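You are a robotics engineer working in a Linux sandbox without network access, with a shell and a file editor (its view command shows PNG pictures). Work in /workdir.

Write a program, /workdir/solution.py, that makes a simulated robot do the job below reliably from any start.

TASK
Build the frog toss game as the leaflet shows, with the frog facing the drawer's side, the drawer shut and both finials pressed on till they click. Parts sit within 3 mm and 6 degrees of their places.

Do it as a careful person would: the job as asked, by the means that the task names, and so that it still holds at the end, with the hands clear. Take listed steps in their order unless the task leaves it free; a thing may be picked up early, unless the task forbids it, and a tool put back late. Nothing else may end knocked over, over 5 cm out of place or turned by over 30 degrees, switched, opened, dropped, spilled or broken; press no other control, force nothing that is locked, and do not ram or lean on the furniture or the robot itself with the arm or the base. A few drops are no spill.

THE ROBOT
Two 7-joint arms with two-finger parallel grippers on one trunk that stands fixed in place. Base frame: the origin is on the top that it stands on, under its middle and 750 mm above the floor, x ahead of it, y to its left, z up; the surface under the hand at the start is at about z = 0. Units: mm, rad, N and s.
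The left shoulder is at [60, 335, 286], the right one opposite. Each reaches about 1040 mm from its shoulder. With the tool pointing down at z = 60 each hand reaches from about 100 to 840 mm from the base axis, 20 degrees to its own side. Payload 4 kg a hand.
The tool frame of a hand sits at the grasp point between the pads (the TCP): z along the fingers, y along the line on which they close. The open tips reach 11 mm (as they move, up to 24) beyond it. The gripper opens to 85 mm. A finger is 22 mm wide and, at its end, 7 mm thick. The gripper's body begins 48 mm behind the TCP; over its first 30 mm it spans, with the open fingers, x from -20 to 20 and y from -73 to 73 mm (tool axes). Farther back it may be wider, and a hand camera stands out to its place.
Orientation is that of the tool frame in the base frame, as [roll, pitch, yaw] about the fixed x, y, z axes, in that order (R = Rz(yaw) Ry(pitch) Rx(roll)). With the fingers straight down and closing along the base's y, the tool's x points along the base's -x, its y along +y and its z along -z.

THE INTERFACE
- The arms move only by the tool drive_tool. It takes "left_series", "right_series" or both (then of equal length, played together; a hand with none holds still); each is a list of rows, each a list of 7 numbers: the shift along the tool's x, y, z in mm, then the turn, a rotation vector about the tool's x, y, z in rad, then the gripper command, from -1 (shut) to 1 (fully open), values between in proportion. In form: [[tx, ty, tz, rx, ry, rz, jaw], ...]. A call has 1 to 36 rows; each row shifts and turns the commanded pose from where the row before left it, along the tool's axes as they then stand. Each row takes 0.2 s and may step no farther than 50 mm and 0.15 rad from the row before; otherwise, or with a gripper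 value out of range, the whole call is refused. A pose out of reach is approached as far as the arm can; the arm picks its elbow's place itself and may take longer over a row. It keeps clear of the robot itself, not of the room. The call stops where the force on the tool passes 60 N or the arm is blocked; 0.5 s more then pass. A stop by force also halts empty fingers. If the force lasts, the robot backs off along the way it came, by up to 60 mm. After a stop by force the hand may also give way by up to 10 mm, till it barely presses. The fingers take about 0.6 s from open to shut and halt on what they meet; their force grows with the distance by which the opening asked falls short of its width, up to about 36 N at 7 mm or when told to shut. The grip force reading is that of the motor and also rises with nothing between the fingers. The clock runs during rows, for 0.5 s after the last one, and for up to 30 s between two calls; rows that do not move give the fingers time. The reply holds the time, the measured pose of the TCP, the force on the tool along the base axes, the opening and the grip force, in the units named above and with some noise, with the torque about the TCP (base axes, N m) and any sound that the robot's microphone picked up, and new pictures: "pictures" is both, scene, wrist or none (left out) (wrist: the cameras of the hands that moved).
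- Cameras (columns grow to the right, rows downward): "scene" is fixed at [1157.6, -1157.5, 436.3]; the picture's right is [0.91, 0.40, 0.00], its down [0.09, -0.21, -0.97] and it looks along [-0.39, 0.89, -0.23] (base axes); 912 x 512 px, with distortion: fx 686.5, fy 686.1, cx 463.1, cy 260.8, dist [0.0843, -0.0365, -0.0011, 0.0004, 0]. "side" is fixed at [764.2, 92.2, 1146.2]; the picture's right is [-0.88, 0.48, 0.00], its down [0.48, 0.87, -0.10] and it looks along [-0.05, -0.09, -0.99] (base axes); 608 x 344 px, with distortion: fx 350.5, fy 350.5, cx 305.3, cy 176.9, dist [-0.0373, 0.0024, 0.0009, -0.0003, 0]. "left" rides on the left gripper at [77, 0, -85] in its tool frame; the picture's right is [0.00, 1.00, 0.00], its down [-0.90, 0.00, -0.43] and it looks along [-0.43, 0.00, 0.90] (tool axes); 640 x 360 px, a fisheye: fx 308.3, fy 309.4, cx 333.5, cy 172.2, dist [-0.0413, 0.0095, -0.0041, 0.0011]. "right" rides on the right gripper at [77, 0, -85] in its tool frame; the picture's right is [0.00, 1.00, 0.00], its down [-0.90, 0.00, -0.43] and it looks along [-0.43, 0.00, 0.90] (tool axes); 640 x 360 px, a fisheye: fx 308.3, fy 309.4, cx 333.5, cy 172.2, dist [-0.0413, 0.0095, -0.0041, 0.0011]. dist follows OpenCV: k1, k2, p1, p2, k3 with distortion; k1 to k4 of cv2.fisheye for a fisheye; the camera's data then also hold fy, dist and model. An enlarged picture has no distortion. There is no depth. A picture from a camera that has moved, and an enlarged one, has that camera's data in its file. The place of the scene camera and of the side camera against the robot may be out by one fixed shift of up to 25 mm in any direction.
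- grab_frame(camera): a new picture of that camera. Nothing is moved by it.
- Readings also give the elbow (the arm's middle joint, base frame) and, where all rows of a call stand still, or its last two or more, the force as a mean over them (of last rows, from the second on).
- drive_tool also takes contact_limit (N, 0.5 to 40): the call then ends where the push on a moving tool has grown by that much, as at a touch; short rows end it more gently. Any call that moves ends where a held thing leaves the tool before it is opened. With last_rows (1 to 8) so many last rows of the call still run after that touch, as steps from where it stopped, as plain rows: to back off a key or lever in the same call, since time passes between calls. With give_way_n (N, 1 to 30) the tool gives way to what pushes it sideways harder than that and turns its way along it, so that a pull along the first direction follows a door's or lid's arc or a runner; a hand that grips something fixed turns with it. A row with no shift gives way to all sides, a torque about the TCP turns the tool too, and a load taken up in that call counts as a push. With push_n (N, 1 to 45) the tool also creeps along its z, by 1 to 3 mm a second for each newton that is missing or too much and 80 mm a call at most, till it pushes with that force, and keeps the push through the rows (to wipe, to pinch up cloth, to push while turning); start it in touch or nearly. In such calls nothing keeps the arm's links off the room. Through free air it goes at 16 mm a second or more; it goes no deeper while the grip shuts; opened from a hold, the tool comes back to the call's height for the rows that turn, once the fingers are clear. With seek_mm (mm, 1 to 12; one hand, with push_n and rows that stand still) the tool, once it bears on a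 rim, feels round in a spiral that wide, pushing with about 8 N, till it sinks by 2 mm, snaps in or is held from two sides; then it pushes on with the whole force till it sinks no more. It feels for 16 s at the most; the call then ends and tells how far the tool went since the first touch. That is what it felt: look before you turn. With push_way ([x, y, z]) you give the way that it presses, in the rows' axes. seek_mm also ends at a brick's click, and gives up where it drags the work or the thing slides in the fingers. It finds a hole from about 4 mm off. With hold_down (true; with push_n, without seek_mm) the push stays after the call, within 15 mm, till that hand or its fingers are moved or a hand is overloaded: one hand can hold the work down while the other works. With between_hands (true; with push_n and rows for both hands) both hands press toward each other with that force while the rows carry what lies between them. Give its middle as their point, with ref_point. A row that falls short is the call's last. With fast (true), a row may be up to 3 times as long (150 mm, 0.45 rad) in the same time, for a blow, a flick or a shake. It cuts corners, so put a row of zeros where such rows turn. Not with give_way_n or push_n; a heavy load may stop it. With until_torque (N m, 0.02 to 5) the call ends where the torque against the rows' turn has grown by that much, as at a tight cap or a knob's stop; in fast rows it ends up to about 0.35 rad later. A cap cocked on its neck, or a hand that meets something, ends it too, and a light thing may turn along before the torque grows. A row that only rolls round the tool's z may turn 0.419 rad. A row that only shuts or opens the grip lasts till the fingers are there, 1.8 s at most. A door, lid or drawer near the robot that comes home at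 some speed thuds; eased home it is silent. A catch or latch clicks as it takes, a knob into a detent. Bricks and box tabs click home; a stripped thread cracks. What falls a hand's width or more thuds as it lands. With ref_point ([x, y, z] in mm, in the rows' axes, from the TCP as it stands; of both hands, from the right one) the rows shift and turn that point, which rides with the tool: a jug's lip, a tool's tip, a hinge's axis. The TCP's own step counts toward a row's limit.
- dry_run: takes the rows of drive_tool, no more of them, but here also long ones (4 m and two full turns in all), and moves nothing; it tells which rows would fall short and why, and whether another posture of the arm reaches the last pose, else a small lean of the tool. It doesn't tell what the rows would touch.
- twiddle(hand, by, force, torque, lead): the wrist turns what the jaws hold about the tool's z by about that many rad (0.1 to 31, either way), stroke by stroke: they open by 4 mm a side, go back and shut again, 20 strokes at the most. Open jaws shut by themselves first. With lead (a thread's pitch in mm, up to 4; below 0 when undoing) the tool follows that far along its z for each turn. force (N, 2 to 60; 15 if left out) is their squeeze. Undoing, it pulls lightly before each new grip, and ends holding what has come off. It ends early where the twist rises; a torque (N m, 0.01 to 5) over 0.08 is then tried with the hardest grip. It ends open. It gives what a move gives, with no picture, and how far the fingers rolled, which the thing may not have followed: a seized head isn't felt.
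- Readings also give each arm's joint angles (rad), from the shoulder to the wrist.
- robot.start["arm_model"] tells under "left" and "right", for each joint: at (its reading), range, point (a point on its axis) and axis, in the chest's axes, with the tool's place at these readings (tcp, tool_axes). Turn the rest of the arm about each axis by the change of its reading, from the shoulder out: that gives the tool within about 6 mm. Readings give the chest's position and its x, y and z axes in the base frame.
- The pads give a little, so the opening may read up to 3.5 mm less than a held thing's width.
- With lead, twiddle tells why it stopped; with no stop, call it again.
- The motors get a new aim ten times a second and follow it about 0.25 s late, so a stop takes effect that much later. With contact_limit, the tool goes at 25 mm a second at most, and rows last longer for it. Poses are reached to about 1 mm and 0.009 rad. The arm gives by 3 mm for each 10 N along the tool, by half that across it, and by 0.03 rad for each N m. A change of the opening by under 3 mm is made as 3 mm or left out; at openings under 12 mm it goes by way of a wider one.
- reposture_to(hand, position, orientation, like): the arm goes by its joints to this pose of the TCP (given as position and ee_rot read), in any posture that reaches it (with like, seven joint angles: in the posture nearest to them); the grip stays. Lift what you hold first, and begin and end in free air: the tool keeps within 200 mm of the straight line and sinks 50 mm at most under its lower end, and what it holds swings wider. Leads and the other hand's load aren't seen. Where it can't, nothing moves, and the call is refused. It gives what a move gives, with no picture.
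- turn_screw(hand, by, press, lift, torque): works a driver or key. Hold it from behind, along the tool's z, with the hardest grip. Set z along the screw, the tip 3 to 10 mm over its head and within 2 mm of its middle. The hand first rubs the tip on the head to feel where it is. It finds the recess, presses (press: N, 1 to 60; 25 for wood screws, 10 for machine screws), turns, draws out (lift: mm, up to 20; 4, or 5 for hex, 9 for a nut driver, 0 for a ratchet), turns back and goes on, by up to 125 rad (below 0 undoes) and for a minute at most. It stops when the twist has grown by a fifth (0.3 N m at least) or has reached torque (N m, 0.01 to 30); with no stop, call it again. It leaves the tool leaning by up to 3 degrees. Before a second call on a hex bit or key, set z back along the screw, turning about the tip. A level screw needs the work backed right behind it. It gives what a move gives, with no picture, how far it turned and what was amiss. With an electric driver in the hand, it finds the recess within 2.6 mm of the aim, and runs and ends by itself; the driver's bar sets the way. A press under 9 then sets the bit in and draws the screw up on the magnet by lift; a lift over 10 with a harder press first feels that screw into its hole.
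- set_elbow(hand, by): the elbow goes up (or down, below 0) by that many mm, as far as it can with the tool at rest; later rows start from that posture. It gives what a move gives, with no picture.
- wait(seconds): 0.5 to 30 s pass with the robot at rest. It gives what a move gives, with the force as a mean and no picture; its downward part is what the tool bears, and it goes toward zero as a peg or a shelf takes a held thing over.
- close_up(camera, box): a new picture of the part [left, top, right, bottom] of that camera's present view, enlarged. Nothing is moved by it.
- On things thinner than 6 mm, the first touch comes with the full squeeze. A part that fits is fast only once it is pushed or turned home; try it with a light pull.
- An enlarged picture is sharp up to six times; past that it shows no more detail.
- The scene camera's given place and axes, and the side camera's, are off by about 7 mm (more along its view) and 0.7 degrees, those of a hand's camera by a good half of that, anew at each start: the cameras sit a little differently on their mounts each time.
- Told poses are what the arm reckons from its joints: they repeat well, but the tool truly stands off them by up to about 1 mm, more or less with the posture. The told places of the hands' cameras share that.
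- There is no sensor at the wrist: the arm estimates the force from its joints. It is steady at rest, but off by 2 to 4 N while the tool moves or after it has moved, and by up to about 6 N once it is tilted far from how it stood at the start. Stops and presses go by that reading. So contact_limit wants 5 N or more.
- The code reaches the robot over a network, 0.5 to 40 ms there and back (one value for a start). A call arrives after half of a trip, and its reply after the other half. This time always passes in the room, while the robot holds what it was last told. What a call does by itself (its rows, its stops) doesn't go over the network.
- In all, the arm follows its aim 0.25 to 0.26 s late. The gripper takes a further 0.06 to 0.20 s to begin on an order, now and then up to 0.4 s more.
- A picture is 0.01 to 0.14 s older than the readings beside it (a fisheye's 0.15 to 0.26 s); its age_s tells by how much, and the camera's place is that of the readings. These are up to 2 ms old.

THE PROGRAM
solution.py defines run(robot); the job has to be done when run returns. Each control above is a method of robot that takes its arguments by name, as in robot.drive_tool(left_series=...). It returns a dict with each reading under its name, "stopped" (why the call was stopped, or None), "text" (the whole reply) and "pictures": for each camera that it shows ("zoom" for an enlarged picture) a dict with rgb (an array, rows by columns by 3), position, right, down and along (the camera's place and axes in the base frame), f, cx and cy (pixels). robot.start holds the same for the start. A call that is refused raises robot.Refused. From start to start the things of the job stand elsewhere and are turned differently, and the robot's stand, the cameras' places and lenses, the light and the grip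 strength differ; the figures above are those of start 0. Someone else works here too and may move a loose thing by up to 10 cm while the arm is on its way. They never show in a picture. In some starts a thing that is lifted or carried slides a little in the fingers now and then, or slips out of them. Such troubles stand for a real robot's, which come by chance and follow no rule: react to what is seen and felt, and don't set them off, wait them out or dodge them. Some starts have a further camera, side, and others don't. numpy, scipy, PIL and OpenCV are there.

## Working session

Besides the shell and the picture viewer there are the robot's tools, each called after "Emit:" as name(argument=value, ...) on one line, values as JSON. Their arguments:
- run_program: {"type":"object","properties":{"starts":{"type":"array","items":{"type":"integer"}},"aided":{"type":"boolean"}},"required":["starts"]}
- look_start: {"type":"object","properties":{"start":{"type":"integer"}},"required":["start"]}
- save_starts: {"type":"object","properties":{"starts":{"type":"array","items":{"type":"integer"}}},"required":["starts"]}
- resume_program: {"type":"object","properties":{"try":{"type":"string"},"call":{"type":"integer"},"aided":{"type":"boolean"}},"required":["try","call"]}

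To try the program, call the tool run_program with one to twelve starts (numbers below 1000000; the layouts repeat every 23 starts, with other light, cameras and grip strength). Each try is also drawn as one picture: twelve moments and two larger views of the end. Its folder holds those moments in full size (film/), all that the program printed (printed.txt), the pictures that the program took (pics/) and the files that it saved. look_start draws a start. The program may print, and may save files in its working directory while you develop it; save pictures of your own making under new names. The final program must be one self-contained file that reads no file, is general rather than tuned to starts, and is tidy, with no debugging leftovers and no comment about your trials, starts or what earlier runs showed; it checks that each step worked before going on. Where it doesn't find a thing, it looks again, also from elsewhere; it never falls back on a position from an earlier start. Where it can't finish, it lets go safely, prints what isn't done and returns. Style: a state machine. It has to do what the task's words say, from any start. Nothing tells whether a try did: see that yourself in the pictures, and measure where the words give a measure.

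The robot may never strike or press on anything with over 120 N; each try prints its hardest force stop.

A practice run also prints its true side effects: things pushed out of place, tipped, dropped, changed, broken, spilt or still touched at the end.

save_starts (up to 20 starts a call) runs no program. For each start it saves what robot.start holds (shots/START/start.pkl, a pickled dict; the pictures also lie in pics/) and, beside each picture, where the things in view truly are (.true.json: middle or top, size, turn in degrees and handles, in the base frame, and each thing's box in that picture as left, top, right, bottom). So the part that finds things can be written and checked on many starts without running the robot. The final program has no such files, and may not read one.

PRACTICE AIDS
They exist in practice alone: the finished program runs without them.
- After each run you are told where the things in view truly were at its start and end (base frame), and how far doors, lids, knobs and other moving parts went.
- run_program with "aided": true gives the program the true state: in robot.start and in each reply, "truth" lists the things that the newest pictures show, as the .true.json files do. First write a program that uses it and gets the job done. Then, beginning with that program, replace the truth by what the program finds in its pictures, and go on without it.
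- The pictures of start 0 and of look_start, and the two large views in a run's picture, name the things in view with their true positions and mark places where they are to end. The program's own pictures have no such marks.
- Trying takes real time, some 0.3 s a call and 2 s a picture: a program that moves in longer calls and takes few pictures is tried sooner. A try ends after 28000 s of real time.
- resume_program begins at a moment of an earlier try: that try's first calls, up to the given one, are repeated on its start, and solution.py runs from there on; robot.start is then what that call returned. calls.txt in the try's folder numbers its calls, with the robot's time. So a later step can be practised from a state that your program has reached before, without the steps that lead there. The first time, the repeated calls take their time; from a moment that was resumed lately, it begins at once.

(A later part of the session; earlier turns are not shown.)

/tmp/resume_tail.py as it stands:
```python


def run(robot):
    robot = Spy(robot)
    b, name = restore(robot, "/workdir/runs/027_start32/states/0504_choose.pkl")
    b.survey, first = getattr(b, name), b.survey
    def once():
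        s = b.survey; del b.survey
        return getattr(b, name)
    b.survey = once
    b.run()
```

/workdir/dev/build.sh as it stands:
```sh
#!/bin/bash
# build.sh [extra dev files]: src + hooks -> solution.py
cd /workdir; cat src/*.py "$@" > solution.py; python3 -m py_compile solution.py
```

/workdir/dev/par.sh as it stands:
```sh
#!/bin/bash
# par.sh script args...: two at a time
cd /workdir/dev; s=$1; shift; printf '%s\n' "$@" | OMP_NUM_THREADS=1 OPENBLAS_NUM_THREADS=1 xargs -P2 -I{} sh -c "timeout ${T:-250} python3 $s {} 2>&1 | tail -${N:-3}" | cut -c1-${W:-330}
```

```bash
cd /workdir/dev; N=1 T=280 timeout 570 ./par.sh t35.py 030_start10{0,1,2,3,4,5,6,7}:b:1 030_start1{08,09,10,11}:b:2 | sed 's/hand gap[^|]*|\?//g'
```

```text
== start101:b:1 z73 tilt 35 back board DONE ['hold_up', 'carry'] cpu 21 [] 
== start102:b:1 z168 tilt 37 back board DONE ['carry'] cpu 1 [] 
== start100:b:1 z108 tilt 22 back board DONE ['hold_up', 'carry'] cpu 24 [] 
== start104:b:1 z42 tilt 15 back board DONE ['hold_up', 'carry'] cpu 35 [] 
== start103:b:1 z24 tilt 6 back board DONE ['hold_up', 'carry'] cpu 38 [] 
== start105:b:1 z42 tilt 15 back board DONE ['hold_up', 'carry'] cpu 21 [] 
== start107:b:1 z142 tilt 46 back board DONE ['hold_up', 'carry'] cpu 4 [] 
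== start106:b:1 z58 tilt 28 back board DONE ['hold_up', 'carry'] cpu 27 [] 
== start108:b:2 z24 tilt 7 back board DONE ['hold_up', 'carry'] cpu 10 [] 
== start109:b:2 z93 tilt 22 back board DONE ['hold_up', 'carry'] cpu 5 [] 
== start110:b:2 z91 tilt 37 back board DONE ['hold_up', 'carry'] cpu 21 [] 
== start111:b:2 z91 tilt 28 back board DONE ['hold_up', 'carry'] cpu 23 [] 
```

```bash
cd /workdir && cat dev/resume.sh; cat dev/hook.py; ls runs/031_start206/states | awk '$1>"0460" && $1<"0500"' | tr '\n' ' '
```

```text
#!/bin/bash
# resume.sh RUNPREFIX NNNN [extra]: build a solution.py that goes on from a saved state
cd /workdir; f=$(ls /workdir/runs/$1*/states/$2*.pkl | head -1); echo $f; shift; shift
cat > /tmp/resume_tail.py <<E2


def run(robot):
    robot = Spy(robot)
    b, name = restore(robot, "$f")
    b.survey, first = getattr(b, name), b.survey
    def once():
        s = b.survey; del b.survey
        return getattr(b, name)
    b.survey = once
    b.run()
E2
dev/build.sh dev/hook.py /tmp/resume_tail.py "$@"


# ---- development only ----
import time as _time, pickle as _pickle
np.set_printoptions(precision=2, suppress=True, linewidth=170)
_log = open("log.txt", "w")
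_clock = [0.0, 0]
def log(*a):
    print(f"[{_clock[0]:6.1f} #{_clock[1]}]", *a, file=_log, flush=True)
class Spy:
    def __init__(self, robot):
        self._r = robot; self.start = robot.start; self.Refused = robot.Refused; self.truth = {}; self.n = 0
    def __getattr__(self, name):
        f = getattr(self._r, name)
        def call(**k):
            r = f(**k); _clock[1] += 1
            _clock[0] = r.get("clock", _clock[0])
            if r.get("stopped"): log("STOP", name, r["stopped"])
            extra = [l for l in r["text"].split("\n") if not l.startswith(("left_", "right_", "chest", "clock")) and "joints allow" not in l and l.strip()]
            if extra and name not in ("close_up", "grab_frame", "dry_run") and not r.get("stopped"): log("TEXT", name, " | ".join(extra)[:300])
            elif extra and r.get("stopped") and len(extra) > 1: log("TEXT", name, " | ".join(extra[1:])[:300])
            return r
        return call
def show(T): return f'{T[:3,3]} head {heading(T):.1f} tilt {angle(T[:3,2],EZ):.1f}'
def off(j): o=j.offset; return np.r_[o[:3],np.degrees(o[3:])]
import os as _os
_os.makedirs('snaps',exist_ok=True); _os.makedirs('states',exist_ok=True)
def snap(tag,views,bodies,others):
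    ims=[]
    for view in views:
        im=view.rgb[...,::-1].copy()
        for k,b in enumerate(bodies):
            e=Edges(view,b,[b.T],list(bodies)+list(others),1.0,most=300)
            if e.count:
                for p in view.project(apply(b.T,e.marks)): cv2.circle(im,(int(round(p[0]*4)),int(round(p[1]*4))),5,(255,0,255) if k==0 else (0,255,255),-1,cv2.LINE_AA,2)
        ims.append(cv2.resize(im,(int(im.shape[1]*520/im.shape[0]),520),interpolation=cv2.INTER_AREA))
    if ims: cv2.imwrite(f'snaps/{_clock[1]:04d}_{tag}.jpg',np.hstack(ims))
class _P(_pickle.Pickler):
    def persistent_id(self,o):
        if isinstance(o,Spy): return ('robot',)
        if isinstance(o,Shape):
            for n,s in SHAPES.items():
                if s is o: return ('shape',n)
        if isinstance(o,type) and o.__name__ in ('Builder','Scene','Arm','Body','Shape','Solid','Step','Plan','Joint','Lens','Lump','View'): return ('class',o.__name__)
def checkpoint(b,state):
    if state.__name__ in ('choose','carry','put_down','push_finial','recover','line_up','finish','inspect','grasp'):
        with open(f'states/{_clock[1]:04d}_{state.__name__}.pkl','wb') as f: _P(f).dump((b,state.__name__,list(_clock)))
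def restore(robot,path):
    class U(_pickle.Unpickler):
        def persistent_load(self,p): return robot if p[0]=='robot' else SHAPES[p[1]] if p[0]=='shape' else globals()[p[1]]
    b,name,c=U(open(path,'rb')).load(); _clock[:]=c
    return b,name
Step.doubted = False
0473_choose.pkl 0496_choose.pkl 
```

```bash
cd /workdir; ls; wc -l src/*.py; cat dev/resume.sh; cat dev/all.sh; cat dev/build.sh
```

```text
__pycache__
alltruth.txt
dev
pics
runs
shots
solution.py
src
start0
view
    13 src/00_head.py
   212 src/10_geometry.py
   201 src/20_shapes.py
   261 src/30_vision.py
   366 src/35_finding.py
   293 src/40_robot.py
   147 src/50_space.py
   449 src/60_grasps.py
   340 src/70_scene.py
   649 src/80_builder.py
  2931 total
#!/bin/bash
# resume.sh RUNPREFIX NNNN [extra]: build a solution.py that goes on from a saved state
cd /workdir; f=$(ls /workdir/runs/$1*/states/$2*.pkl | head -1); echo $f; shift; shift
cat > /tmp/resume_tail.py <<E2


def run(robot):
    robot = Spy(robot)
    b, name = restore(robot, "$f")
    b.survey, first = getattr(b, name), b.survey
    def once():
        s = b.survey; del b.survey
        return getattr(b, name)
    b.survey = once
    b.run()
E2
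dev/build.sh dev/hook.py /tmp/resume_tail.py "$@"
#!/bin/bash
cd /workdir/dev; printf '%s\n' "$@" | OMP_NUM_THREADS=1 OPENBLAS_NUM_THREADS=1 xargs -P2 -I{} sh -c 'timeout ${T:-150} python3 why.py {} 2>&1 | tail -4 || true; ' | cut -c1-${W:-420}
#!/bin/bash
# build.sh [extra dev files]: src + hooks -> solution.py
cd /workdir; cat src/*.py "$@" > solution.py; python3 -m py_compile solution.py
```

```bash
cd /workdir; cat src/80_builder.py
```

```text
# --------------------------------------------------------------------------------------
# The state machine. Each state does one thing, checks it, and gives the next state.
# --------------------------------------------------------------------------------------

MOST_SETBACKS = 10      # for one step of the leaflet
HOVER = 22.0            # a part is carried to this far in front of its place
FINIAL_PUSH = 18.0      # N; under a harder push the finial would slide in the fingers
SEEN = 0.5              # a thing is where it is expected if this share of its edges is found
WELL_SEEN = 0.85        # with less, a held part may have slid in the fingers


def held_chain(name, grip, point):
    """A chain for a held part's pose in the tool's frame. Flat pads leave a flat part few ways to move."""
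    degrees = {"frog": 8, "finial": (8, 8, 0.01), "wheel": (15, 4, 3)}.get(name)
    if degrees:
        return [Joint(grip @ shift(*point), 3, degrees), shift(*-point)]
    return loose(grip, apply(grip, point), (3, 0.8, 3), (0.7, 5, 0.7))


def slips(arm, pinch):
    """The ways in which the held part may have slid and swung about the pinched point, in the tool's frame."""
    down, axis = unit(-arm.T[2, :3] * [1, 0, 1]), arm.grip[:3, 0] if arm.load.name == "wheel" else EY
    return [shift(*(pinch + mm * down)) @ turn(axis, degrees) @ shift(*-pinch)
            for mm in (0, 7, 14, 21, 28, -7) for degrees in (0, -9, 9, -18, 18, -28, 28, -40, 40)]


class Builder:

    def __init__(self, robot):
        self.robot, self.scene, self.steps = robot, Scene(robot), leaflet_steps()
        self.plan = self.origin = self.hold = self.last_seen = None
        self.barred, self.cabinet_way, self.cabinet_moves = [], None, 0

    def run(self):
        state = self.survey
        while state:
            log("STATE", state.__name__, self.step and self.step.name)  # dev
            checkpoint(self, state)  # dev
            try:
                state = state()
            except Exception as trouble:     # a setback, a refused call, or a reckoning that didn't work out
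                if not isinstance(trouble, Setback): log("EXCEPTION", __import__("traceback").format_exc())  # dev
                state = self.after(trouble, self.recover)

    @property
    def step(self):
        """The first step of the leaflet that isn't done."""
        return next((step for step in self.steps if not step.done), None)

    @property
    def arm(self):
        return self.plan.arm

    def after(self, trouble, state):
        """Notes a setback; gives the state that deals with it, unless there were too many."""
        step = self.step or self.steps[-1]
        step.setbacks += 1
        print(f"{step.name}: {trouble}")
        log("SETBACK", trouble)  # dev
        return state if step.setbacks <= MOST_SETBACKS else self.give_up

    def seat(self, step):
        """The step's place, as it is in the base frame now."""
        return (step.base.part if step.base else self.scene.cabinet).T @ step.place

    def way(self, step):
        return self.scene.cabinet.T[:3, :3] @ step.way

    def goal(self, step):
        """Where the hand is to leave the step's part."""
        return self.seat(step) @ shift(0, -DRAWER_LEFT_OUT, 1.5) if step.name == "drawer" else self.seat(step)

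    def seated(self, part):
        """The pose that the part has if it sits in the step's place."""
        if part.name in ("drawer", "wheel"):
            return part.T
        return min((self.seat(self.step) @ symmetry for symmetry in KINDS[part.name][2]), key=lambda T: apart(T, part.T)[1])

    def candidates(self):
        """The loose parts for this step. One that lies on the cabinet has to go first."""
        parts = [part for part in self.scene.loose if part.name == self.step.name]
        return [part for part in parts if within(self.scene.cabinet, part.middle, -10)] or parts

    def goals(self):
        """All the poses in which the part fits the step's place, and the vector to where it comes from."""
        step = self.step
        return [self.goal(step) @ symmetry for symmetry in step.turns], -self.way(step) * (step.stroke + HOVER)

    def choose_symmetry(self):
        """Of the turns in which the held part fits its place, takes the one that keeps the hand as it was planned."""
        step, plan = self.step, self.plan
        plan.symmetry = min(step.turns, key=lambda S: apart(self.goal(step) @ S @ inv(self.arm.grip), plan.target @ plan.tool)[1])

    def tool_before_entry(self, gap, lift=0.0):
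        """The tool's pose with the held part lined up, this far from entering its place."""
        step = self.step
        part = moved(self.goal(step) @ self.plan.symmetry, lift * EZ - self.way(step) * (step.stroke + gap))
        return part @ inv(self.arm.grip)

    # ---- finding and planning ----

    def survey(self):
        if self.plan and self.arm.load:
            return self.put_back
        self.scene.survey()
        return self.choose

    def choose(self):
        """Decides what is to be done next."""
        scene, step = self.scene, self.step
        if any(arm.load for arm in scene.arms):
            return self.check_grip
        if not step:
            return self.inspect
        if step.part:
            return self.shut_drawer if step.name == "drawer" else self.press_finial
        if not self.candidates():
            return self.search
        for part in self.candidates():
            if step.takes(part, self.goal(step)):
                scene.build_in(part, self.seated(part))
                return self.accept(part)
        lies_flat = step.name == "drawer" and angle(scene.drawer.T[:3, 2], EZ) < 8     # if not, it may lean on the cabinet
        return self.make_room if lies_flat else self.plan_step

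    def search(self):
        """Looks for a missing part: where it was last seen, then all over the table."""
        scene, name = self.scene, self.step.name
        spots = [] if self.last_seen is None else [self.last_seen]
        spots += [None] + [body.middle for body in [scene.cabinet] + scene.fixtures[:2]]
        for spot in spots:
            scene.survey() if spot is None else scene.search(spot)
            if scene.missing(name) <= 0 or (spot is None and self.candidates()):
                return self.choose
        self.step.setbacks += 3
        return self.after("it wasn't found", self.choose)

    def make_room(self):
        """Sees to it that the cabinet stands where the drawer can go in and the hands can work."""
        scene, cabinet = self.scene, self.scene.cabinet
        others = [body for body in scene.obstacles if body is not cabinet]
        for place, in_the_way in cabinet_places(cabinet, scene.table, others, 12 + 25 * self.cabinet_moves)[::3]:
            log("place", show(place), [b.name for b in in_the_way])  # dev
            if in_the_way:
                lane = Body(Shape([box(150, (-300, 115), (0, 50), UNKNOWN)], 1e3), place)
                self.plan = self.plan_rest(in_the_way[0], also=[lane])
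            elif apart(place, cabinet.T)[0] < 0.5 and apart(place, cabinet.T)[1] < 0.5:
                return self.plan_step
            else:
                self.plan, self.cabinet_way = cabinet_plan(scene.arms, cabinet, place, others, self.barred) or (None, None)
            if self.plan:
                return self.approach
        return self.plan_step

    def plan_rest(self, part, goals=(), came_from=None, also=()):
        """A plan to put a part down on a free spot, the better to take it to a goal from there."""
        scene = self.scene
        spots = free_spots(scene.table, [b for b in scene.obstacles if b is not part] + list(also), [part.middle, scene.cabinet.middle], 3)
        return rest_plan(scene.arms, part, spots, scene.obstacles, self.barred, goals, came_from)

    def plan_step(self):
        """Chooses the part, the hand and the grasp. A part that can't go to its place at once is put down
        another way first, or handed over."""
        scene, (goals, came_from) = self.scene, self.goals()
        parts = self.candidates()
        self.plan = best_plan(scene.arms, parts, [(goal, 0) for goal in goals], scene.obstacles, came_from, True, self.barred)
        for part in parts if not self.plan or self.plan.cost > 11 else ():
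            if part.name in RESTS:
                detour = self.plan_rest(part, goals[::len(goals) // 8 + 1], came_from)
                if detour and (not self.plan or detour.cost < self.plan.cost + 2 * self.plan.final):
                    self.plan = detour
            elif part.name in BOARDS:
                self.plan = self.plan or lifting_plan(scene.arms, part, goals, scene.obstacles, came_from, self.barred)
        return self.approach if self.plan else self.after("no grasp was found", self.free_part)

    def free_part(self):
        """Gives the fingers room at a part: it is slid away from what is beside it, or a loose neighbour is put elsewhere."""
        scene, part = self.scene, self.candidates()[0]
        touch = drag_plan(scene.arms, part, scene.obstacles, scene.table)
        if touch:
            arm, (first, *_, last) = self.shut_fingers_at(touch)
            arm.creep(moved(first, -12 * EZ), 2.0, 5)
            arm.straight(moved(arm.aim, -2 * EZ))
            arm.creep(moved(arm.aim, (last - first)[:3, 3]), 4.0, 15)
            log("dragged", (last - first)[:3, 3], (arm.T - last)[:3, 3], arm.force)  # dev
            arm.straight(moved(arm.aim, STANDOFF * EZ), rest=2)
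            arm.resettle()
            before, part.T = part.T, moved(part.T, (last - first)[:3, 3])
            if not scene.look_again(part, [before]):
                scene.search(part.middle)
            return self.choose
        neighbours = [body for body in scene.loose if body is not part and body.name in RESTS]
        distances = {body: gaps(spheres_at(apply(part.T, part.shape.marks)), [body], 90, table=False).min() for body in neighbours}
        for body in sorted(neighbours, key=distances.get):
            self.plan = self.plan_rest(body) if distances[body] < 70 else None
            if self.plan:
                return self.approach
        return self.survey

    # ---- taking a part ----

    def approach(self):
        """Takes the open hand in front of the part, and looks whether it is still there."""
        scene, plan, arm, part = self.scene, self.plan, self.arm, self.plan.part
        arm.opening, self.last_seen = plan.opening, part.middle
        self.barred.append((arm.side, part.T @ plan.tool))     # should it fail, another grasp comes first
        scene.go(arm, part.T @ plan.tool @ shift(z=-STANDOFF))
        view = scene.view(arm, apply(part.T, plan.point), min(2 * part.shape.radius + 60, 200))
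        others = [body for body in scene.scenery if body is not part]
        spreads = ((3, 3, 0.1), (0.02, 0.02, 2)) if part is scene.cabinet else ((3, 3, 0.8), (1.5, 1.5, 4))
        found, share = settle([view], part.name, spins(part), spreads, others, (4, 2, 1))
        log("standoff", part.name, round(share, 2), found.middle - part.middle, round(apart(found.T, part.T)[1], 1))  # dev
        snap("standoff", [view], [found], others)  # dev
        mm, degrees = apart(respun([view], found, others), part.T)
        if share < SEEN or degrees > 70:
            return self.after(f"the {part.name} isn't where it was", self.look_again)
        part.T = found.T
        if mm > 8 or degrees > 12:
            self.barred.pop()
            return self.after(f"the {part.name} lies otherwise than expected", self.choose)
        return self.grasp

    def look_again(self):
        if self.plan.part is self.scene.cabinet:
            return self.survey
        seat = self.goal(self.step) @ self.plan.symmetry
        near_seat = self.plan.final and np.linalg.norm(seat[:3, 3] - self.plan.part.T[:3, 3]) < 30
        if not self.scene.look_again(self.plan.part, [seat] * int(near_seat)):
            self.scene.search(self.last_seen)
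        return self.choose

    def grasp(self):
        if not self.take(self.plan):
            return self.after(f"the fingers missed the {self.plan.part.name}", self.look_again)
        self.origin = self.plan.part.T
        return self.shift_cabinet if self.plan.part is self.scene.cabinet else self.lift

    def take(self, plan):
        """Brings the open fingers round the part and shuts them. If they hold it, this is the plan from now on."""
        arm, part, tool = plan.arm, plan.part, plan.part.T @ plan.tool
        arm.straight(tool @ shift(z=20 - STANDOFF))
        reached = arm.creep(tool @ shift(z=-6), 4.0, 10) and arm.creep(arm.corrected(tool), 3.0, 10)
        if reached and part.name in BOARDS and plan.width > BOARD and not plan.slanting:
            if not arm.creep(arm.aim @ shift(z=7), 1.0, 5):     # at a board's edges the tips feel for what it lies on
                arm.straight(arm.aim @ shift(z=finger_tip(plan.opening) - finger_tip(plan.width) - 0.8), rest=1)
            tool = arm.T
        if reached:
            arm.shut_on(plan.width)
        log("grasp", reached, arm.width, plan.width, (inv(tool) @ arm.T)[:3, 3], arm.force)  # dev
        least = BOARD - 5.5 if plan.slanting else plan.width - (9 if part.name == "wheel" else 5.5)
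        if not reached or not least < arm.width < plan.width + 5:
            arm.let_go(plan.opening)
            return False
        arm.load, arm.grip, arm.held_width, arm.clicked = part, inv(tool) @ part.T, arm.width, False
        if plan.slanting:
            arm.grip, arm.held_width = inv(squared(plan.tool, plan.width)), BOARD - 2
        self.plan, self.hold = plan, held_chain(part.name, arm.grip, plan.point)
        return True

    def lift(self):
        """Lifts the part, if can be till it is clear of what it lay against."""
        arm, space = self.arm, self.scene.space(self.arm)
        poses = [moved(arm.aim, mm * EZ) for mm in (40, 65, 90, 120, 150) + (185, 220, 255) * self.plan.slanting]
        possible = poses if self.plan.slanting else itertools.takewhile(lambda T: space.clear(T, -3), poses)
        if not arm.creep(next((T for T in possible if space.clear(T, 10)), poses[0]), 4.0, 25):
            raise Setback(f"the {arm.load.name} didn't come up: {arm.stopped}")
        return self.check_grip

    def check_grip(self):
        """Tells by the opening whether the part is still in the hand."""
        arm, plan = self.arm, self.plan
        if arm.width < min(arm.held_width - 1.5, 4):
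            return self.dropped
        if plan.failures > 1:
            return self.put_back
        return self.carry if plan.final else self.put_down if plan.part.name in RESTS else self.hold_up

    def measure_grip(self, ahead):
        """Fits the held part, and what lies up to the vector ahead of it, in the cameras of both hands."""
        scene, arm, part = self.scene, self.arm, self.arm.load
        point, size = part.middle + ahead / 2, 2 * part.shape.radius + 55 + np.linalg.norm(ahead)
        wobble = Joint(np.eye(4), 0.6, 0.08)
< truncated lines 285-367 >
...n self.regrasped(self.check_grip)

    def regrasped(self, state):
        """Counts a change of grasp; gives the next state, unless there were too many."""
        self.step.regrasps += 1
        return state if self.step.regrasps < 4 else self.after(f"the {self.plan.part.name} is hard to turn over", state)

    # ---- putting down ----

    def shift_cabinet(self):
        """Lifts the cabinet a little, takes it to its new place and looks where it has come to stand."""
        arm, cabinet = self.arm, self.scene.cabinet
        stops = [arm.aim] + [T @ inv(arm.grip) for T in self.cabinet_way]
        legs = [Leg(A, B) for A, B in zip(stops, stops[1:])]
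        if not arm.can_follow(legs):
            self.arm.let_go(self.plan.release)
            return self.after("the arm can't take the cabinet that way", self.choose)
        if not arm.follow([T for leg in legs for T in leg.steps(0.4)]):
            raise Setback(f"the cabinet didn't get to its place: {arm.stopped}")
        self.cabinet_moves += 1
        log("carried", arm.force, arm.width, (arm.T - arm.aim)[:3, 3])  # dev
        down = moved(arm.aim, (self.origin @ inv(arm.grip) - arm.aim)[2, 3] * EZ)
        arm.straight(moved(down, 10 * EZ), 0.4)
        arm.creep(down, 2.0, 30)
        log("set down", arm.force, arm.width, (arm.T - arm.aim)[:3, 3])  # dev
        cabinet.T = shift(*cabinet.T[:2, 3]) @ turn(EZ, heading(cabinet.T))
        self.arm.let_go(self.plan.release)
        views = self.scene.look_round(apply(cabinet.T, (0, 0, DECK)), 330, 2, (), cabinet, (330,), (50, 65), [arm])
        before = cabinet.T  # dev
        self.scene.locate_cabinet(views)
        log("cabinet now", show(cabinet.T), np.array(apart(before, cabinet.T)))  # dev
        return self.choose

    def put_down(self):
        """Lowers the held part to its rest, lets go and looks how it has come to lie."""
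        part = self.plan.part
        self.lower(self.plan.target)
        part.rests.append(self.plan.target[2, :3])
        return self.regrasped(self.look_again)

    def lower(self, target):
        arm = self.arm
        tool = target @ inv(arm.grip)
        self.scene.go(arm, moved(tool, (20 + SAG) * EZ))
        arm.creep(moved(tool, -0.5 * EZ), 2.5, 7)
        log("lowered", (arm.T - tool)[:3, 3], arm.force)  # dev
        self.last_seen = arm.load.middle
        self.arm.let_go(self.plan.release)

    # ---- building a part in ----

    def carry(self):
        """Takes the part over its place, and the other hand to where it can watch."""
        scene, arm = self.scene, self.arm
        self.choose_symmetry()
        hover = [self.tool_before_entry(HOVER, lift) for lift in (SAG, SAG / 2, 0)]
        scene.go(arm, next((T for T in hover if posture(arm.side, T)[2] > 0.03), hover[-1]))
        self.watch()
        return self.line_up

    def watch(self):
        scene, arm, part, step = self.scene, self.arm, self.plan.part, self.step
        seated = self.tool_before_entry(-step.stroke)
        passing = [Body(arm.gripper.shape, T) for T in (seated, between(arm.aim, seated, 0.5), seated @ shift(z=-STANDOFF))]
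        points = apply(self.tool_before_entry(6) @ arm.grip, leading_corners(part.name))
        points = np.vstack([points, points + 10 * self.way(step) + 5 * EZ, part.middle])
        hidden_by = [body for body in scene.obstacles if body is not part]
        closing, far = arm.T[:3, 1], 170 + 1.2 * part.shape.radius

        def worth(sights):
            return -14 * np.abs(np.abs(sights @ closing) - 0.72) + 8 * sights[:, 2]

        distances, above = (far, far + 60, far + 130), np.array([part.middle, part.middle + part.shape.radius * self.way(step) + 60 * EZ])
        legs = scene.find_vantage(scene.other(arm), points, hidden_by, worth, distances, (20, 30, 42), passing)
        if legs is None:
            legs = scene.find_vantage(scene.other(arm), above, hidden_by, worth, np.add(distances, 60), (35, 50, 65), passing)
        scene.travel(scene.other(arm), legs)
        log("watch", legs and unit(points.mean(0) - (scene.other(arm).T @ arm.camera)[:3, 3]), closing)  # dev

    def line_up(self):
        """Measures the part against its place and corrects, till it is right in front of it."""
        arm, plan, part, step = self.arm, self.plan, self.plan.part, self.step
        for _ in range(5):
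            shares = self.measure_entry()
            if shares[step.base.part if step.base else self.scene.cabinet] < 0.35 and not plan.cabinet_checked:
                return self.after("its place isn't seen where it was", self.find_cabinet)
            if shares[part] < 0.35:
                plan.failures += 1
                return self.after(f"the {part.name} isn't seen in the hand", self.check_grip)
            self.choose_symmetry()
            tool = self.tool_before_entry(6)
            mm, degrees = apart(tool @ arm.grip, part.T)
            log("line up", (tool @ arm.grip - part.T)[:3, 3], round(degrees, 2))  # dev
            if mm < 2.5 and degrees < 1.5:
                break
            aside = np.linalg.norm(np.cross((tool - arm.T)[:3, 3], self.way(step)))
            if not arm.creep(tool if degrees < 4 and aside < 8 else self.tool_before_entry(HOVER), 5.0, 12, rest=2):
                return self.back_off
        return self.insert

    def on_course(self, depth):
        """Measures whether the held part has got this deep, unswerved."""
        self.measure_entry()
        mm, degrees = apart(self.tool_before_entry(-depth) @ self.arm.grip, self.plan.part.T)
        log("on course", depth, round(mm, 2), round(degrees, 2), self.arm.force)  # dev
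        return mm < 3 and degrees < 2.5

    def insert(self):
        """Leads the part in. A board swings in the fingers rather than push back, so it is watched through its gates."""
        arm, part, step = self.arm, self.plan.part, self.step
        board, going = step.name in BOARDS, True
        for gate in step.gates:
            if gate and not (arm.creep(self.tool_before_entry(6 - gate), 3.0, 12) and self.on_course(gate - 6)):
                return self.back_off
            arm.creep(self.tool_before_entry(2 - gate), 2.0, 12)
            log("entry", (arm.T - arm.aim)[:3, 3], arm.force)  # dev
            going = arm.creep(arm.corrected(self.tool_before_entry(-gate - min(step.stroke + 1, 10))), 1.5, 9 if board else 16)
            log("entered", (arm.T - arm.aim)[:3, 3], arm.force)  # dev
            if board and not self.on_course(gate + 10):
                return self.back_off
        if board or (going and step.stroke > 9):
            arm.creep(self.tool_before_entry(-step.stroke - 1), 3.0, 12)
        log("inserted", (arm.T - self.tool_before_entry(-step.stroke))[:3, 3], arm.force)  # dev
        if board or (step.name == "finial" and arm.clicked):
            return self.release
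        self.measure_entry()
        short = (self.goal(step) - part.T)[:3, 3] @ self.way(step)
        log("short", round(short, 2), (inv(self.goal(step) @ self.plan.symmetry) @ part.T)[:3, 3], round(misfit(part.name, part.T, self.goal(step))[1], 2))  # dev
        if short > {"drawer": 15, "finial": step.stroke - 2}.get(step.name, 2.5):
            return self.back_off
        return self.push_finial if step.name == "finial" else self.release

    def back_off(self):
        arm = self.arm
        arm.creep(moved(arm.aim, self.way(self.step) * ((self.tool_before_entry(10) - arm.T)[:3, 3] @ self.way(self.step))), 3.0, 25, rest=2)
        arm.resettle()
        self.plan.failures += 0.5
        return self.after(f"the {self.plan.part.name} didn't go in", self.check_grip)

    def push_finial(self):
        """Pushes the finial on as hard as the fingers' hold allows."""
        self.arm.press(FINIAL_PUSH)
        log("push", self.arm.force, self.arm.T[:3, 3], self.arm.width)  # dev
        return self.release

    def release(self):
        """Lets go of the part, and looks whether it sits in its place."""
        scene, step, part = self.scene, self.step, self.plan.part
        self.arm.let_go(self.plan.release)
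        self.last_seen, step.clicked = part.middle, part.name == "finial" and self.arm.clicked
        scene.build_in(part, self.seated(part))
        if self.look_at(part) > SEEN and step.takes(part, self.goal(step)) or step.clicked:
            return self.accept(part)
        scene.take_out(part)
        return self.after(f"the {part.name} doesn't sit in its place", self.look_again)

    def accept(self, part):
        step = self.step
        step.part, self.barred = part, []
        step.done = step.name != "drawer" and (step.name != "finial" or step.clicked)
        return self.choose

    def look_at(self, part):
        """Measures a built-in part from where the hands are. Gives the share of its edges found."""
        scene = self.scene
        views = [scene.view(arm, part.middle, 2 * part.shape.radius + 75, Joint(np.eye(4), 1.0, 0.15)) for arm in scene.arms]
        views = [view for view in views if view]
        share = scene.measure(views, (4, 2, 1))[part]
        part.T = respun(views, part, scene.scenery)
        log("check", part.name, len(views), round(share, 2), (inv(self.seat(self.step)) @ part.T)[:3, 3], np.array(misfit(part.name, part.T, self.seat(self.step))))  # dev
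        snap("check", views, [part, scene.cabinet], scene.scenery)  # dev
        return share

    def shut_fingers_at(self, touch):
        """Takes the shut fingers of an arm to the first of some poses."""
        if not touch:
            raise Setback("no hand can get there")
        arm, (first, *_) = touch
        arm.opening = 0
        self.scene.go(arm, first @ shift(z=-STANDOFF))
        if not arm.creep(first, 5.0, 12):
            raise Setback("something is in the fingers' way")
        return touch

    def shut_drawer(self):
        """Pushes the knob with the side of the shut fingers."""
        scene, step, drawer, way = self.scene, self.step, self.step.part, self.way(self.step)
        tools = [shift(0, -42 - abs(lean) / 6, 22) @ turn(EY, aside) @ turn(EX, lean) @ shift(z=12) @ turn(EZ, degrees) @ DOWN
                 for degrees in (-90, 90) for lean in (0, 12, 24, -12, -20) for aside in (0, -15, 15, -30, 30)]
        pushes = [(drawer.T @ shift(y=-10) @ tool, self.seat(step) @ tool) for tool in tools]
        arm, (_, home) = self.shut_fingers_at(easiest_touch(scene.arms, drawer, pushes, scene.obstacles))
        arm.creep(moved(home, -8 * way), 4.0, 15)
        arm.creep(moved(home, 2.5 * way), 1.5, 25)
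        log("shut", (arm.T - home)[:3, 3], arm.force)  # dev
        scene.built[drawer].reset(step.place @ shift(y=min((arm.T - home)[:3, 3] @ way, 0)))
        arm.straight(moved(arm.aim, -12 * way))
        arm.straight(arm.aim @ shift(z=-STANDOFF), rest=2)
        arm.resettle()
        step.done = self.look_at(drawer) > SEEN and self.drawer_gap() < 1.5
        return self.choose if step.done else self.after("the drawer isn't shut", self.choose)

    def drawer_gap(self):
        step = self.steps[0]
        return (self.seat(step) - step.part.T)[:3, 3] @ self.way(step)

    def press_finial(self):
        """Presses on the finial's top with the shut fingers till it clicks."""
        scene, step, finial = self.scene, self.step, self.step.part
        top = self.seat(step) @ shift(z=finial.shape.high[2] + finger_tip(0) + 10)
        tools = [[top @ turn(EZ, degrees) @ turn(EY, lean) @ DOWN] for degrees in range(0, 360, 30) for lean in (0, -8, 8)]
        arm, _ = self.shut_fingers_at(easiest_touch(scene.arms, finial, tools, scene.obstacles))
        arm.clicked = False
        arm.creep(moved(arm.aim, -11 * EZ), 2.0, 8)
        for force in (30, 45):
            if not arm.clicked:
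                arm.press(force)
                log("press", force, arm.force, arm.T[:3, 3] - top[:3, 3], arm.width)  # dev
        arm.straight(moved(arm.aim, STANDOFF * EZ), rest=2)
        arm.resettle()
        share = self.look_at(finial)
        step.done = arm.clicked or (step.setbacks > 0 and share > SEEN and misfit("finial", finial.T, self.seat(step))[0] < 1)
        return self.choose if step.done else self.after("the finial didn't click", self.choose)

    # ---- trouble, and the end ----

    def recover(self):
        for arm in self.scene.arms:
            if arm.T[2, 3] < 200:
                arm.creep(moved(arm.T, 40 * EZ), 5.0, 20, rest=2)
            arm.resettle()
        if self.plan and self.arm.load:
            self.plan.failures += 1
            return self.check_grip if self.plan.cabinet_checked or self.arm.width < 1 else self.find_cabinet
        return self.survey

    def put_back(self):
        """Puts the held part back where it came from, to take it another way."""
        self.lower(self.origin)
        return self.look_again

    def give_up(self):
        """Puts what a hand holds back where it came from, or failing that, straight down."""
            if self.plan and self.arm.load:
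                self.lower(self.origin)
        for arm in self.scene.arms:
                if arm.load:
                    arm.creep(moved(arm.aim, -arm.load.vertices[:, 2].min() * EZ), 3.0, 7)
                    arm.let_go(min(arm.width + 12, OPEN))
        return self.finish

    def inspect(self):
        """Looks at the finished game from several sides. A step whose part isn't seen in its place is taken up again."""
        scene, first = self.scene, self.steps[0]
        views = scene.look_round(apply(scene.cabinet.T, (0, -10, DECK + 20)), 380, 4, (), scene.cabinet, (400,), (45, 60))
        shares = scene.measure(views, (4, 2, 1))
        log("inspect", len(views), np.array(list(shares.values())), np.array(misfit("drawer", first.part.T, self.seat(first))))  # dev
        snap("inspect", views, list(scene.built), scene.scenery)  # dev
        if shares[scene.cabinet] < SEEN:
            return self.after("the cabinet isn't where it was", self.survey)
        if shares[first.part] > SEEN and self.drawer_gap() > 1.5:
            first.done = False
            return self.after("it has come open", self.choose)
        for step in self.steps:
            if shares[step.part] < SEEN and not step.doubted:
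                part, step.part, step.done, step.doubted, self.last_seen = step.part, None, False, True, step.part.middle
                scene.take_out(part)
                scene.look_again(part)
                return self.after("it isn't seen in its place", self.choose)
        return self.finish

    def finish(self):
        for arm in self.scene.arms:
                self.scene.park(arm)
        undone = [step.name for step in self.steps if not step.done]
        print("Not done: " + ", ".join(undone) if undone else "The game is built.")


def run(robot):
    robot = Spy(robot)  # dev
    Builder(robot).run()
```

```bash
cd /workdir; cat dev/hook.py dev/drop.py; ls runs/031_start206/states | tr '\n' ' ' | cut -c1-1500
```

```text
# ---- development only ----
import time as _time, pickle as _pickle
np.set_printoptions(precision=2, suppress=True, linewidth=170)
_log = open("log.txt", "w")
_clock = [0.0, 0]
def log(*a):
    print(f"[{_clock[0]:6.1f} #{_clock[1]}]", *a, file=_log, flush=True)
class Spy:
    def __init__(self, robot):
        self._r = robot; self.start = robot.start; self.Refused = robot.Refused; self.truth = {}; self.n = 0
    def __getattr__(self, name):
        f = getattr(self._r, name)
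        def call(**k):
            r = f(**k); _clock[1] += 1
            _clock[0] = r.get("clock", _clock[0])
            if r.get("stopped"): log("STOP", name, r["stopped"])
            extra = [l for l in r["text"].split("\n") if not l.startswith(("left_", "right_", "chest", "clock")) and "joints allow" not in l and l.strip()]
            if extra and name not in ("close_up", "grab_frame", "dry_run") and not r.get("stopped"): log("TEXT", name, " | ".join(extra)[:300])
            elif extra and r.get("stopped") and len(extra) > 1: log("TEXT", name, " | ".join(extra[1:])[:300])
            return r
        return call
def show(T): return f'{T[:3,3]} head {heading(T):.1f} tilt {angle(T[:3,2],EZ):.1f}'
def off(j): o=j.offset; return np.r_[o[:3],np.degrees(o[3:])]
import os as _os
_os.makedirs('snaps',exist_ok=True); _os.makedirs('states',exist_ok=True)
def snap(tag,views,bodies,others):
    ims=[]
    for view in views:
        im=view.rgb[...,::-1].copy()
        for k,b in enumerate(bodies):
            e=Edges(view,b,[b.T],list(bodies)+list(others),1.0,most=300)
            if e.count:
                for p in view.project(apply(b.T,e.marks)): cv2.circle(im,(int(round(p[0]*4)),int(round(p[1]*4))),5,(255,0,255) if k==0 else (0,255,255),-1,cv2.LINE_AA,2)
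        ims.append(cv2.resize(im,(int(im.shape[1]*520/im.shape[0]),520),interpolation=cv2.INTER_AREA))
    if ims: cv2.imwrite(f'snaps/{_clock[1]:04d}_{tag}.jpg',np.hstack(ims))
class _P(_pickle.Pickler):
    def persistent_id(self,o):
        if isinstance(o,Spy): return ('robot',)
        if isinstance(o,Shape):
            for n,s in SHAPES.items():
                if s is o: return ('shape',n)
        if isinstance(o,type) and o.__name__ in ('Builder','Scene','Arm','Body','Shape','Solid','Step','Plan','Joint','Lens','Lump','View'): return ('class',o.__name__)
def checkpoint(b,state):
    if state.__name__ in ('choose','carry','put_down','push_finial','recover','line_up','finish','inspect','grasp'):
        with open(f'states/{_clock[1]:04d}_{state.__name__}.pkl','wb') as f: _P(f).dump((b,state.__name__,list(_clock)))
def restore(robot,path):
    class U(_pickle.Unpickler):
        def persistent_load(self,p): return robot if p[0]=='robot' else SHAPES[p[1]] if p[0]=='shape' else globals()[p[1]]
    b,name,c=U(open(path,'rb')).load(); _clock[:]=c
    return b,name
Step.doubted = False


# ---- stress test: every part is dropped once ----
import random as _random
_follow = Arm.follow
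_B = []
_dropped = set()
_rng = _random.Random()
DROP_ONLY = ("drawer", "back board", "front rail", "side fence")
_init = Builder.__init__
def _new_init(self, robot):
    _init(self, robot); _B.append(self); _rng.seed(int(abs(robot.start["left_position"][0]) * 1000))
Builder.__init__ = _new_init
def _dropping_follow(self, poses, **options):
    import sys
    b = _B[0]; caller = [sys._getframe(k).f_code.co_name for k in (1, 2)]
    key = (id(b.step), self.load is b.scene.cabinet)
    if self.load and key not in _dropped and (not DROP_ONLY or self.load.name in DROP_ONLY) and len(poses) > 6 and len(poses) <= 36:
        if caller[0] in ("travel", "shift_cabinet") or (caller[1] == "lift" and _rng.random() < 0.15):
            _dropped.add(key)
            k = _rng.randrange(2, len(poses) - 2); some = poses[:k + 3]; rows = self.rows(some)
            for row in rows[k:]: row[6] = min(2 * (self.width + 9) / OPEN - 1, 1.0)
            reply = self.robot.drive_tool(**{f"{self.name}_series": rows}); self.arrived(reply, some)
            T = some[k] @ self.grip
            log("DROP", self.load.name, "row", k, "of", len(poses), apply(T, self.load.shape.middle).round(), "bottom", round(apply(T, self.load.shape.vertices)[:, 2].min()), "in cabinet frame", apply(inv(b.scene.cabinet.T) @ T, self.load.shape.middle).round())
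            self.arrived(self.robot.drive_tool(**{f"{self.name}_series": [[0] * 6 + [-1.0]]}), [self.aim])
            self.stopped = "dropped for the test"
            return False
    return _follow(self, poses, **options)
Arm.follow = _dropping_follow
_give_up = Builder.give_up
def give_up(self):
    _give_up(self); step = self.step
    log("GAVE UP", step and step.name); print("GAVE UP", step and step.name)
    if not step or step.name in ("tall post", "short post", "drawer"): return self.finish
    self.steps.remove(step); self.plan = None; self.barred = []
    return self.choose
Builder.give_up = give_up
_print = print
def print(*a, **k):
    if k or "GAVE" in str(a[0]) or "Not done" in str(a[0]) or "is built" in str(a[0]): _print(*a, **k)
0093_choose.pkl 0097_grasp.pkl 0117_choose.pkl 0120_grasp.pkl 0125_carry.pkl 0128_recover.pkl 0145_choose.pkl 0148_grasp.pkl 0153_carry.pkl 0157_line_up.pkl 0175_choose.pkl 0184_choose.pkl 0187_grasp.pkl 0192_carry.pkl 0199_line_up.pkl 0214_choose.pkl 0217_grasp.pkl 0222_carry.pkl 0230_line_up.pkl 0245_choose.pkl 0248_grasp.pkl 0253_carry.pkl 0259_line_up.pkl 0273_choose.pkl 0276_grasp.pkl 0281_carry.pkl 0287_line_up.pkl 0301_choose.pkl 0309_grasp.pkl 0314_carry.pkl 0321_line_up.pkl 0336_choose.pkl 0345_grasp.pkl 0350_carry.pkl 0354_line_up.pkl 0369_choose.pkl 0374_grasp.pkl 0379_carry.pkl 0383_line_up.pkl 0398_choose.pkl 0401_grasp.pkl 0406_carry.pkl 0412_line_up.pkl 0427_choose.pkl 0430_grasp.pkl 0435_carry.pkl 0438_recover.pkl 0473_choose.pkl 0496_choose.pkl 0517_choose.pkl 0526_choose.pkl 0544_choose.pkl 0560_choose.pkl 0576_choose.pkl 0585_choose.pkl 0603_choose.pkl 0606_grasp.pkl 0611_carry.pkl 0614_recover.pkl 0646_choose.pkl 0649_grasp.pkl 0678_carry.pkl 0682_line_up.pkl 0697_choose.pkl 0700_grasp.pkl 0705_carry.pkl 0710_recover.pkl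 0743_choose.pkl 0748_grasp.pkl 0753_carry.pkl 0759_line_up.pkl 0781_choose.pkl 0784_grasp.pkl 0789_carry.pkl 0794_recover.pkl 0843_choose.pkl 0849_grasp.pkl 0854_carry.pkl 0858_line_up.pkl 0883_choose.pkl 0886_grasp.pkl 0891_carry.pkl 0895_line_up.pkl 0904_push_finial.pkl 0910_choose.pkl 0913_grasp.pkl 0918_put_down.pkl 0933_choose.pkl 0936_grasp.pkl 0941_carry.pkl 0947_line_up.pkl 0956_push_finial.pkl 0962_choose.pkl 0971_choose.pkl 0971_
```

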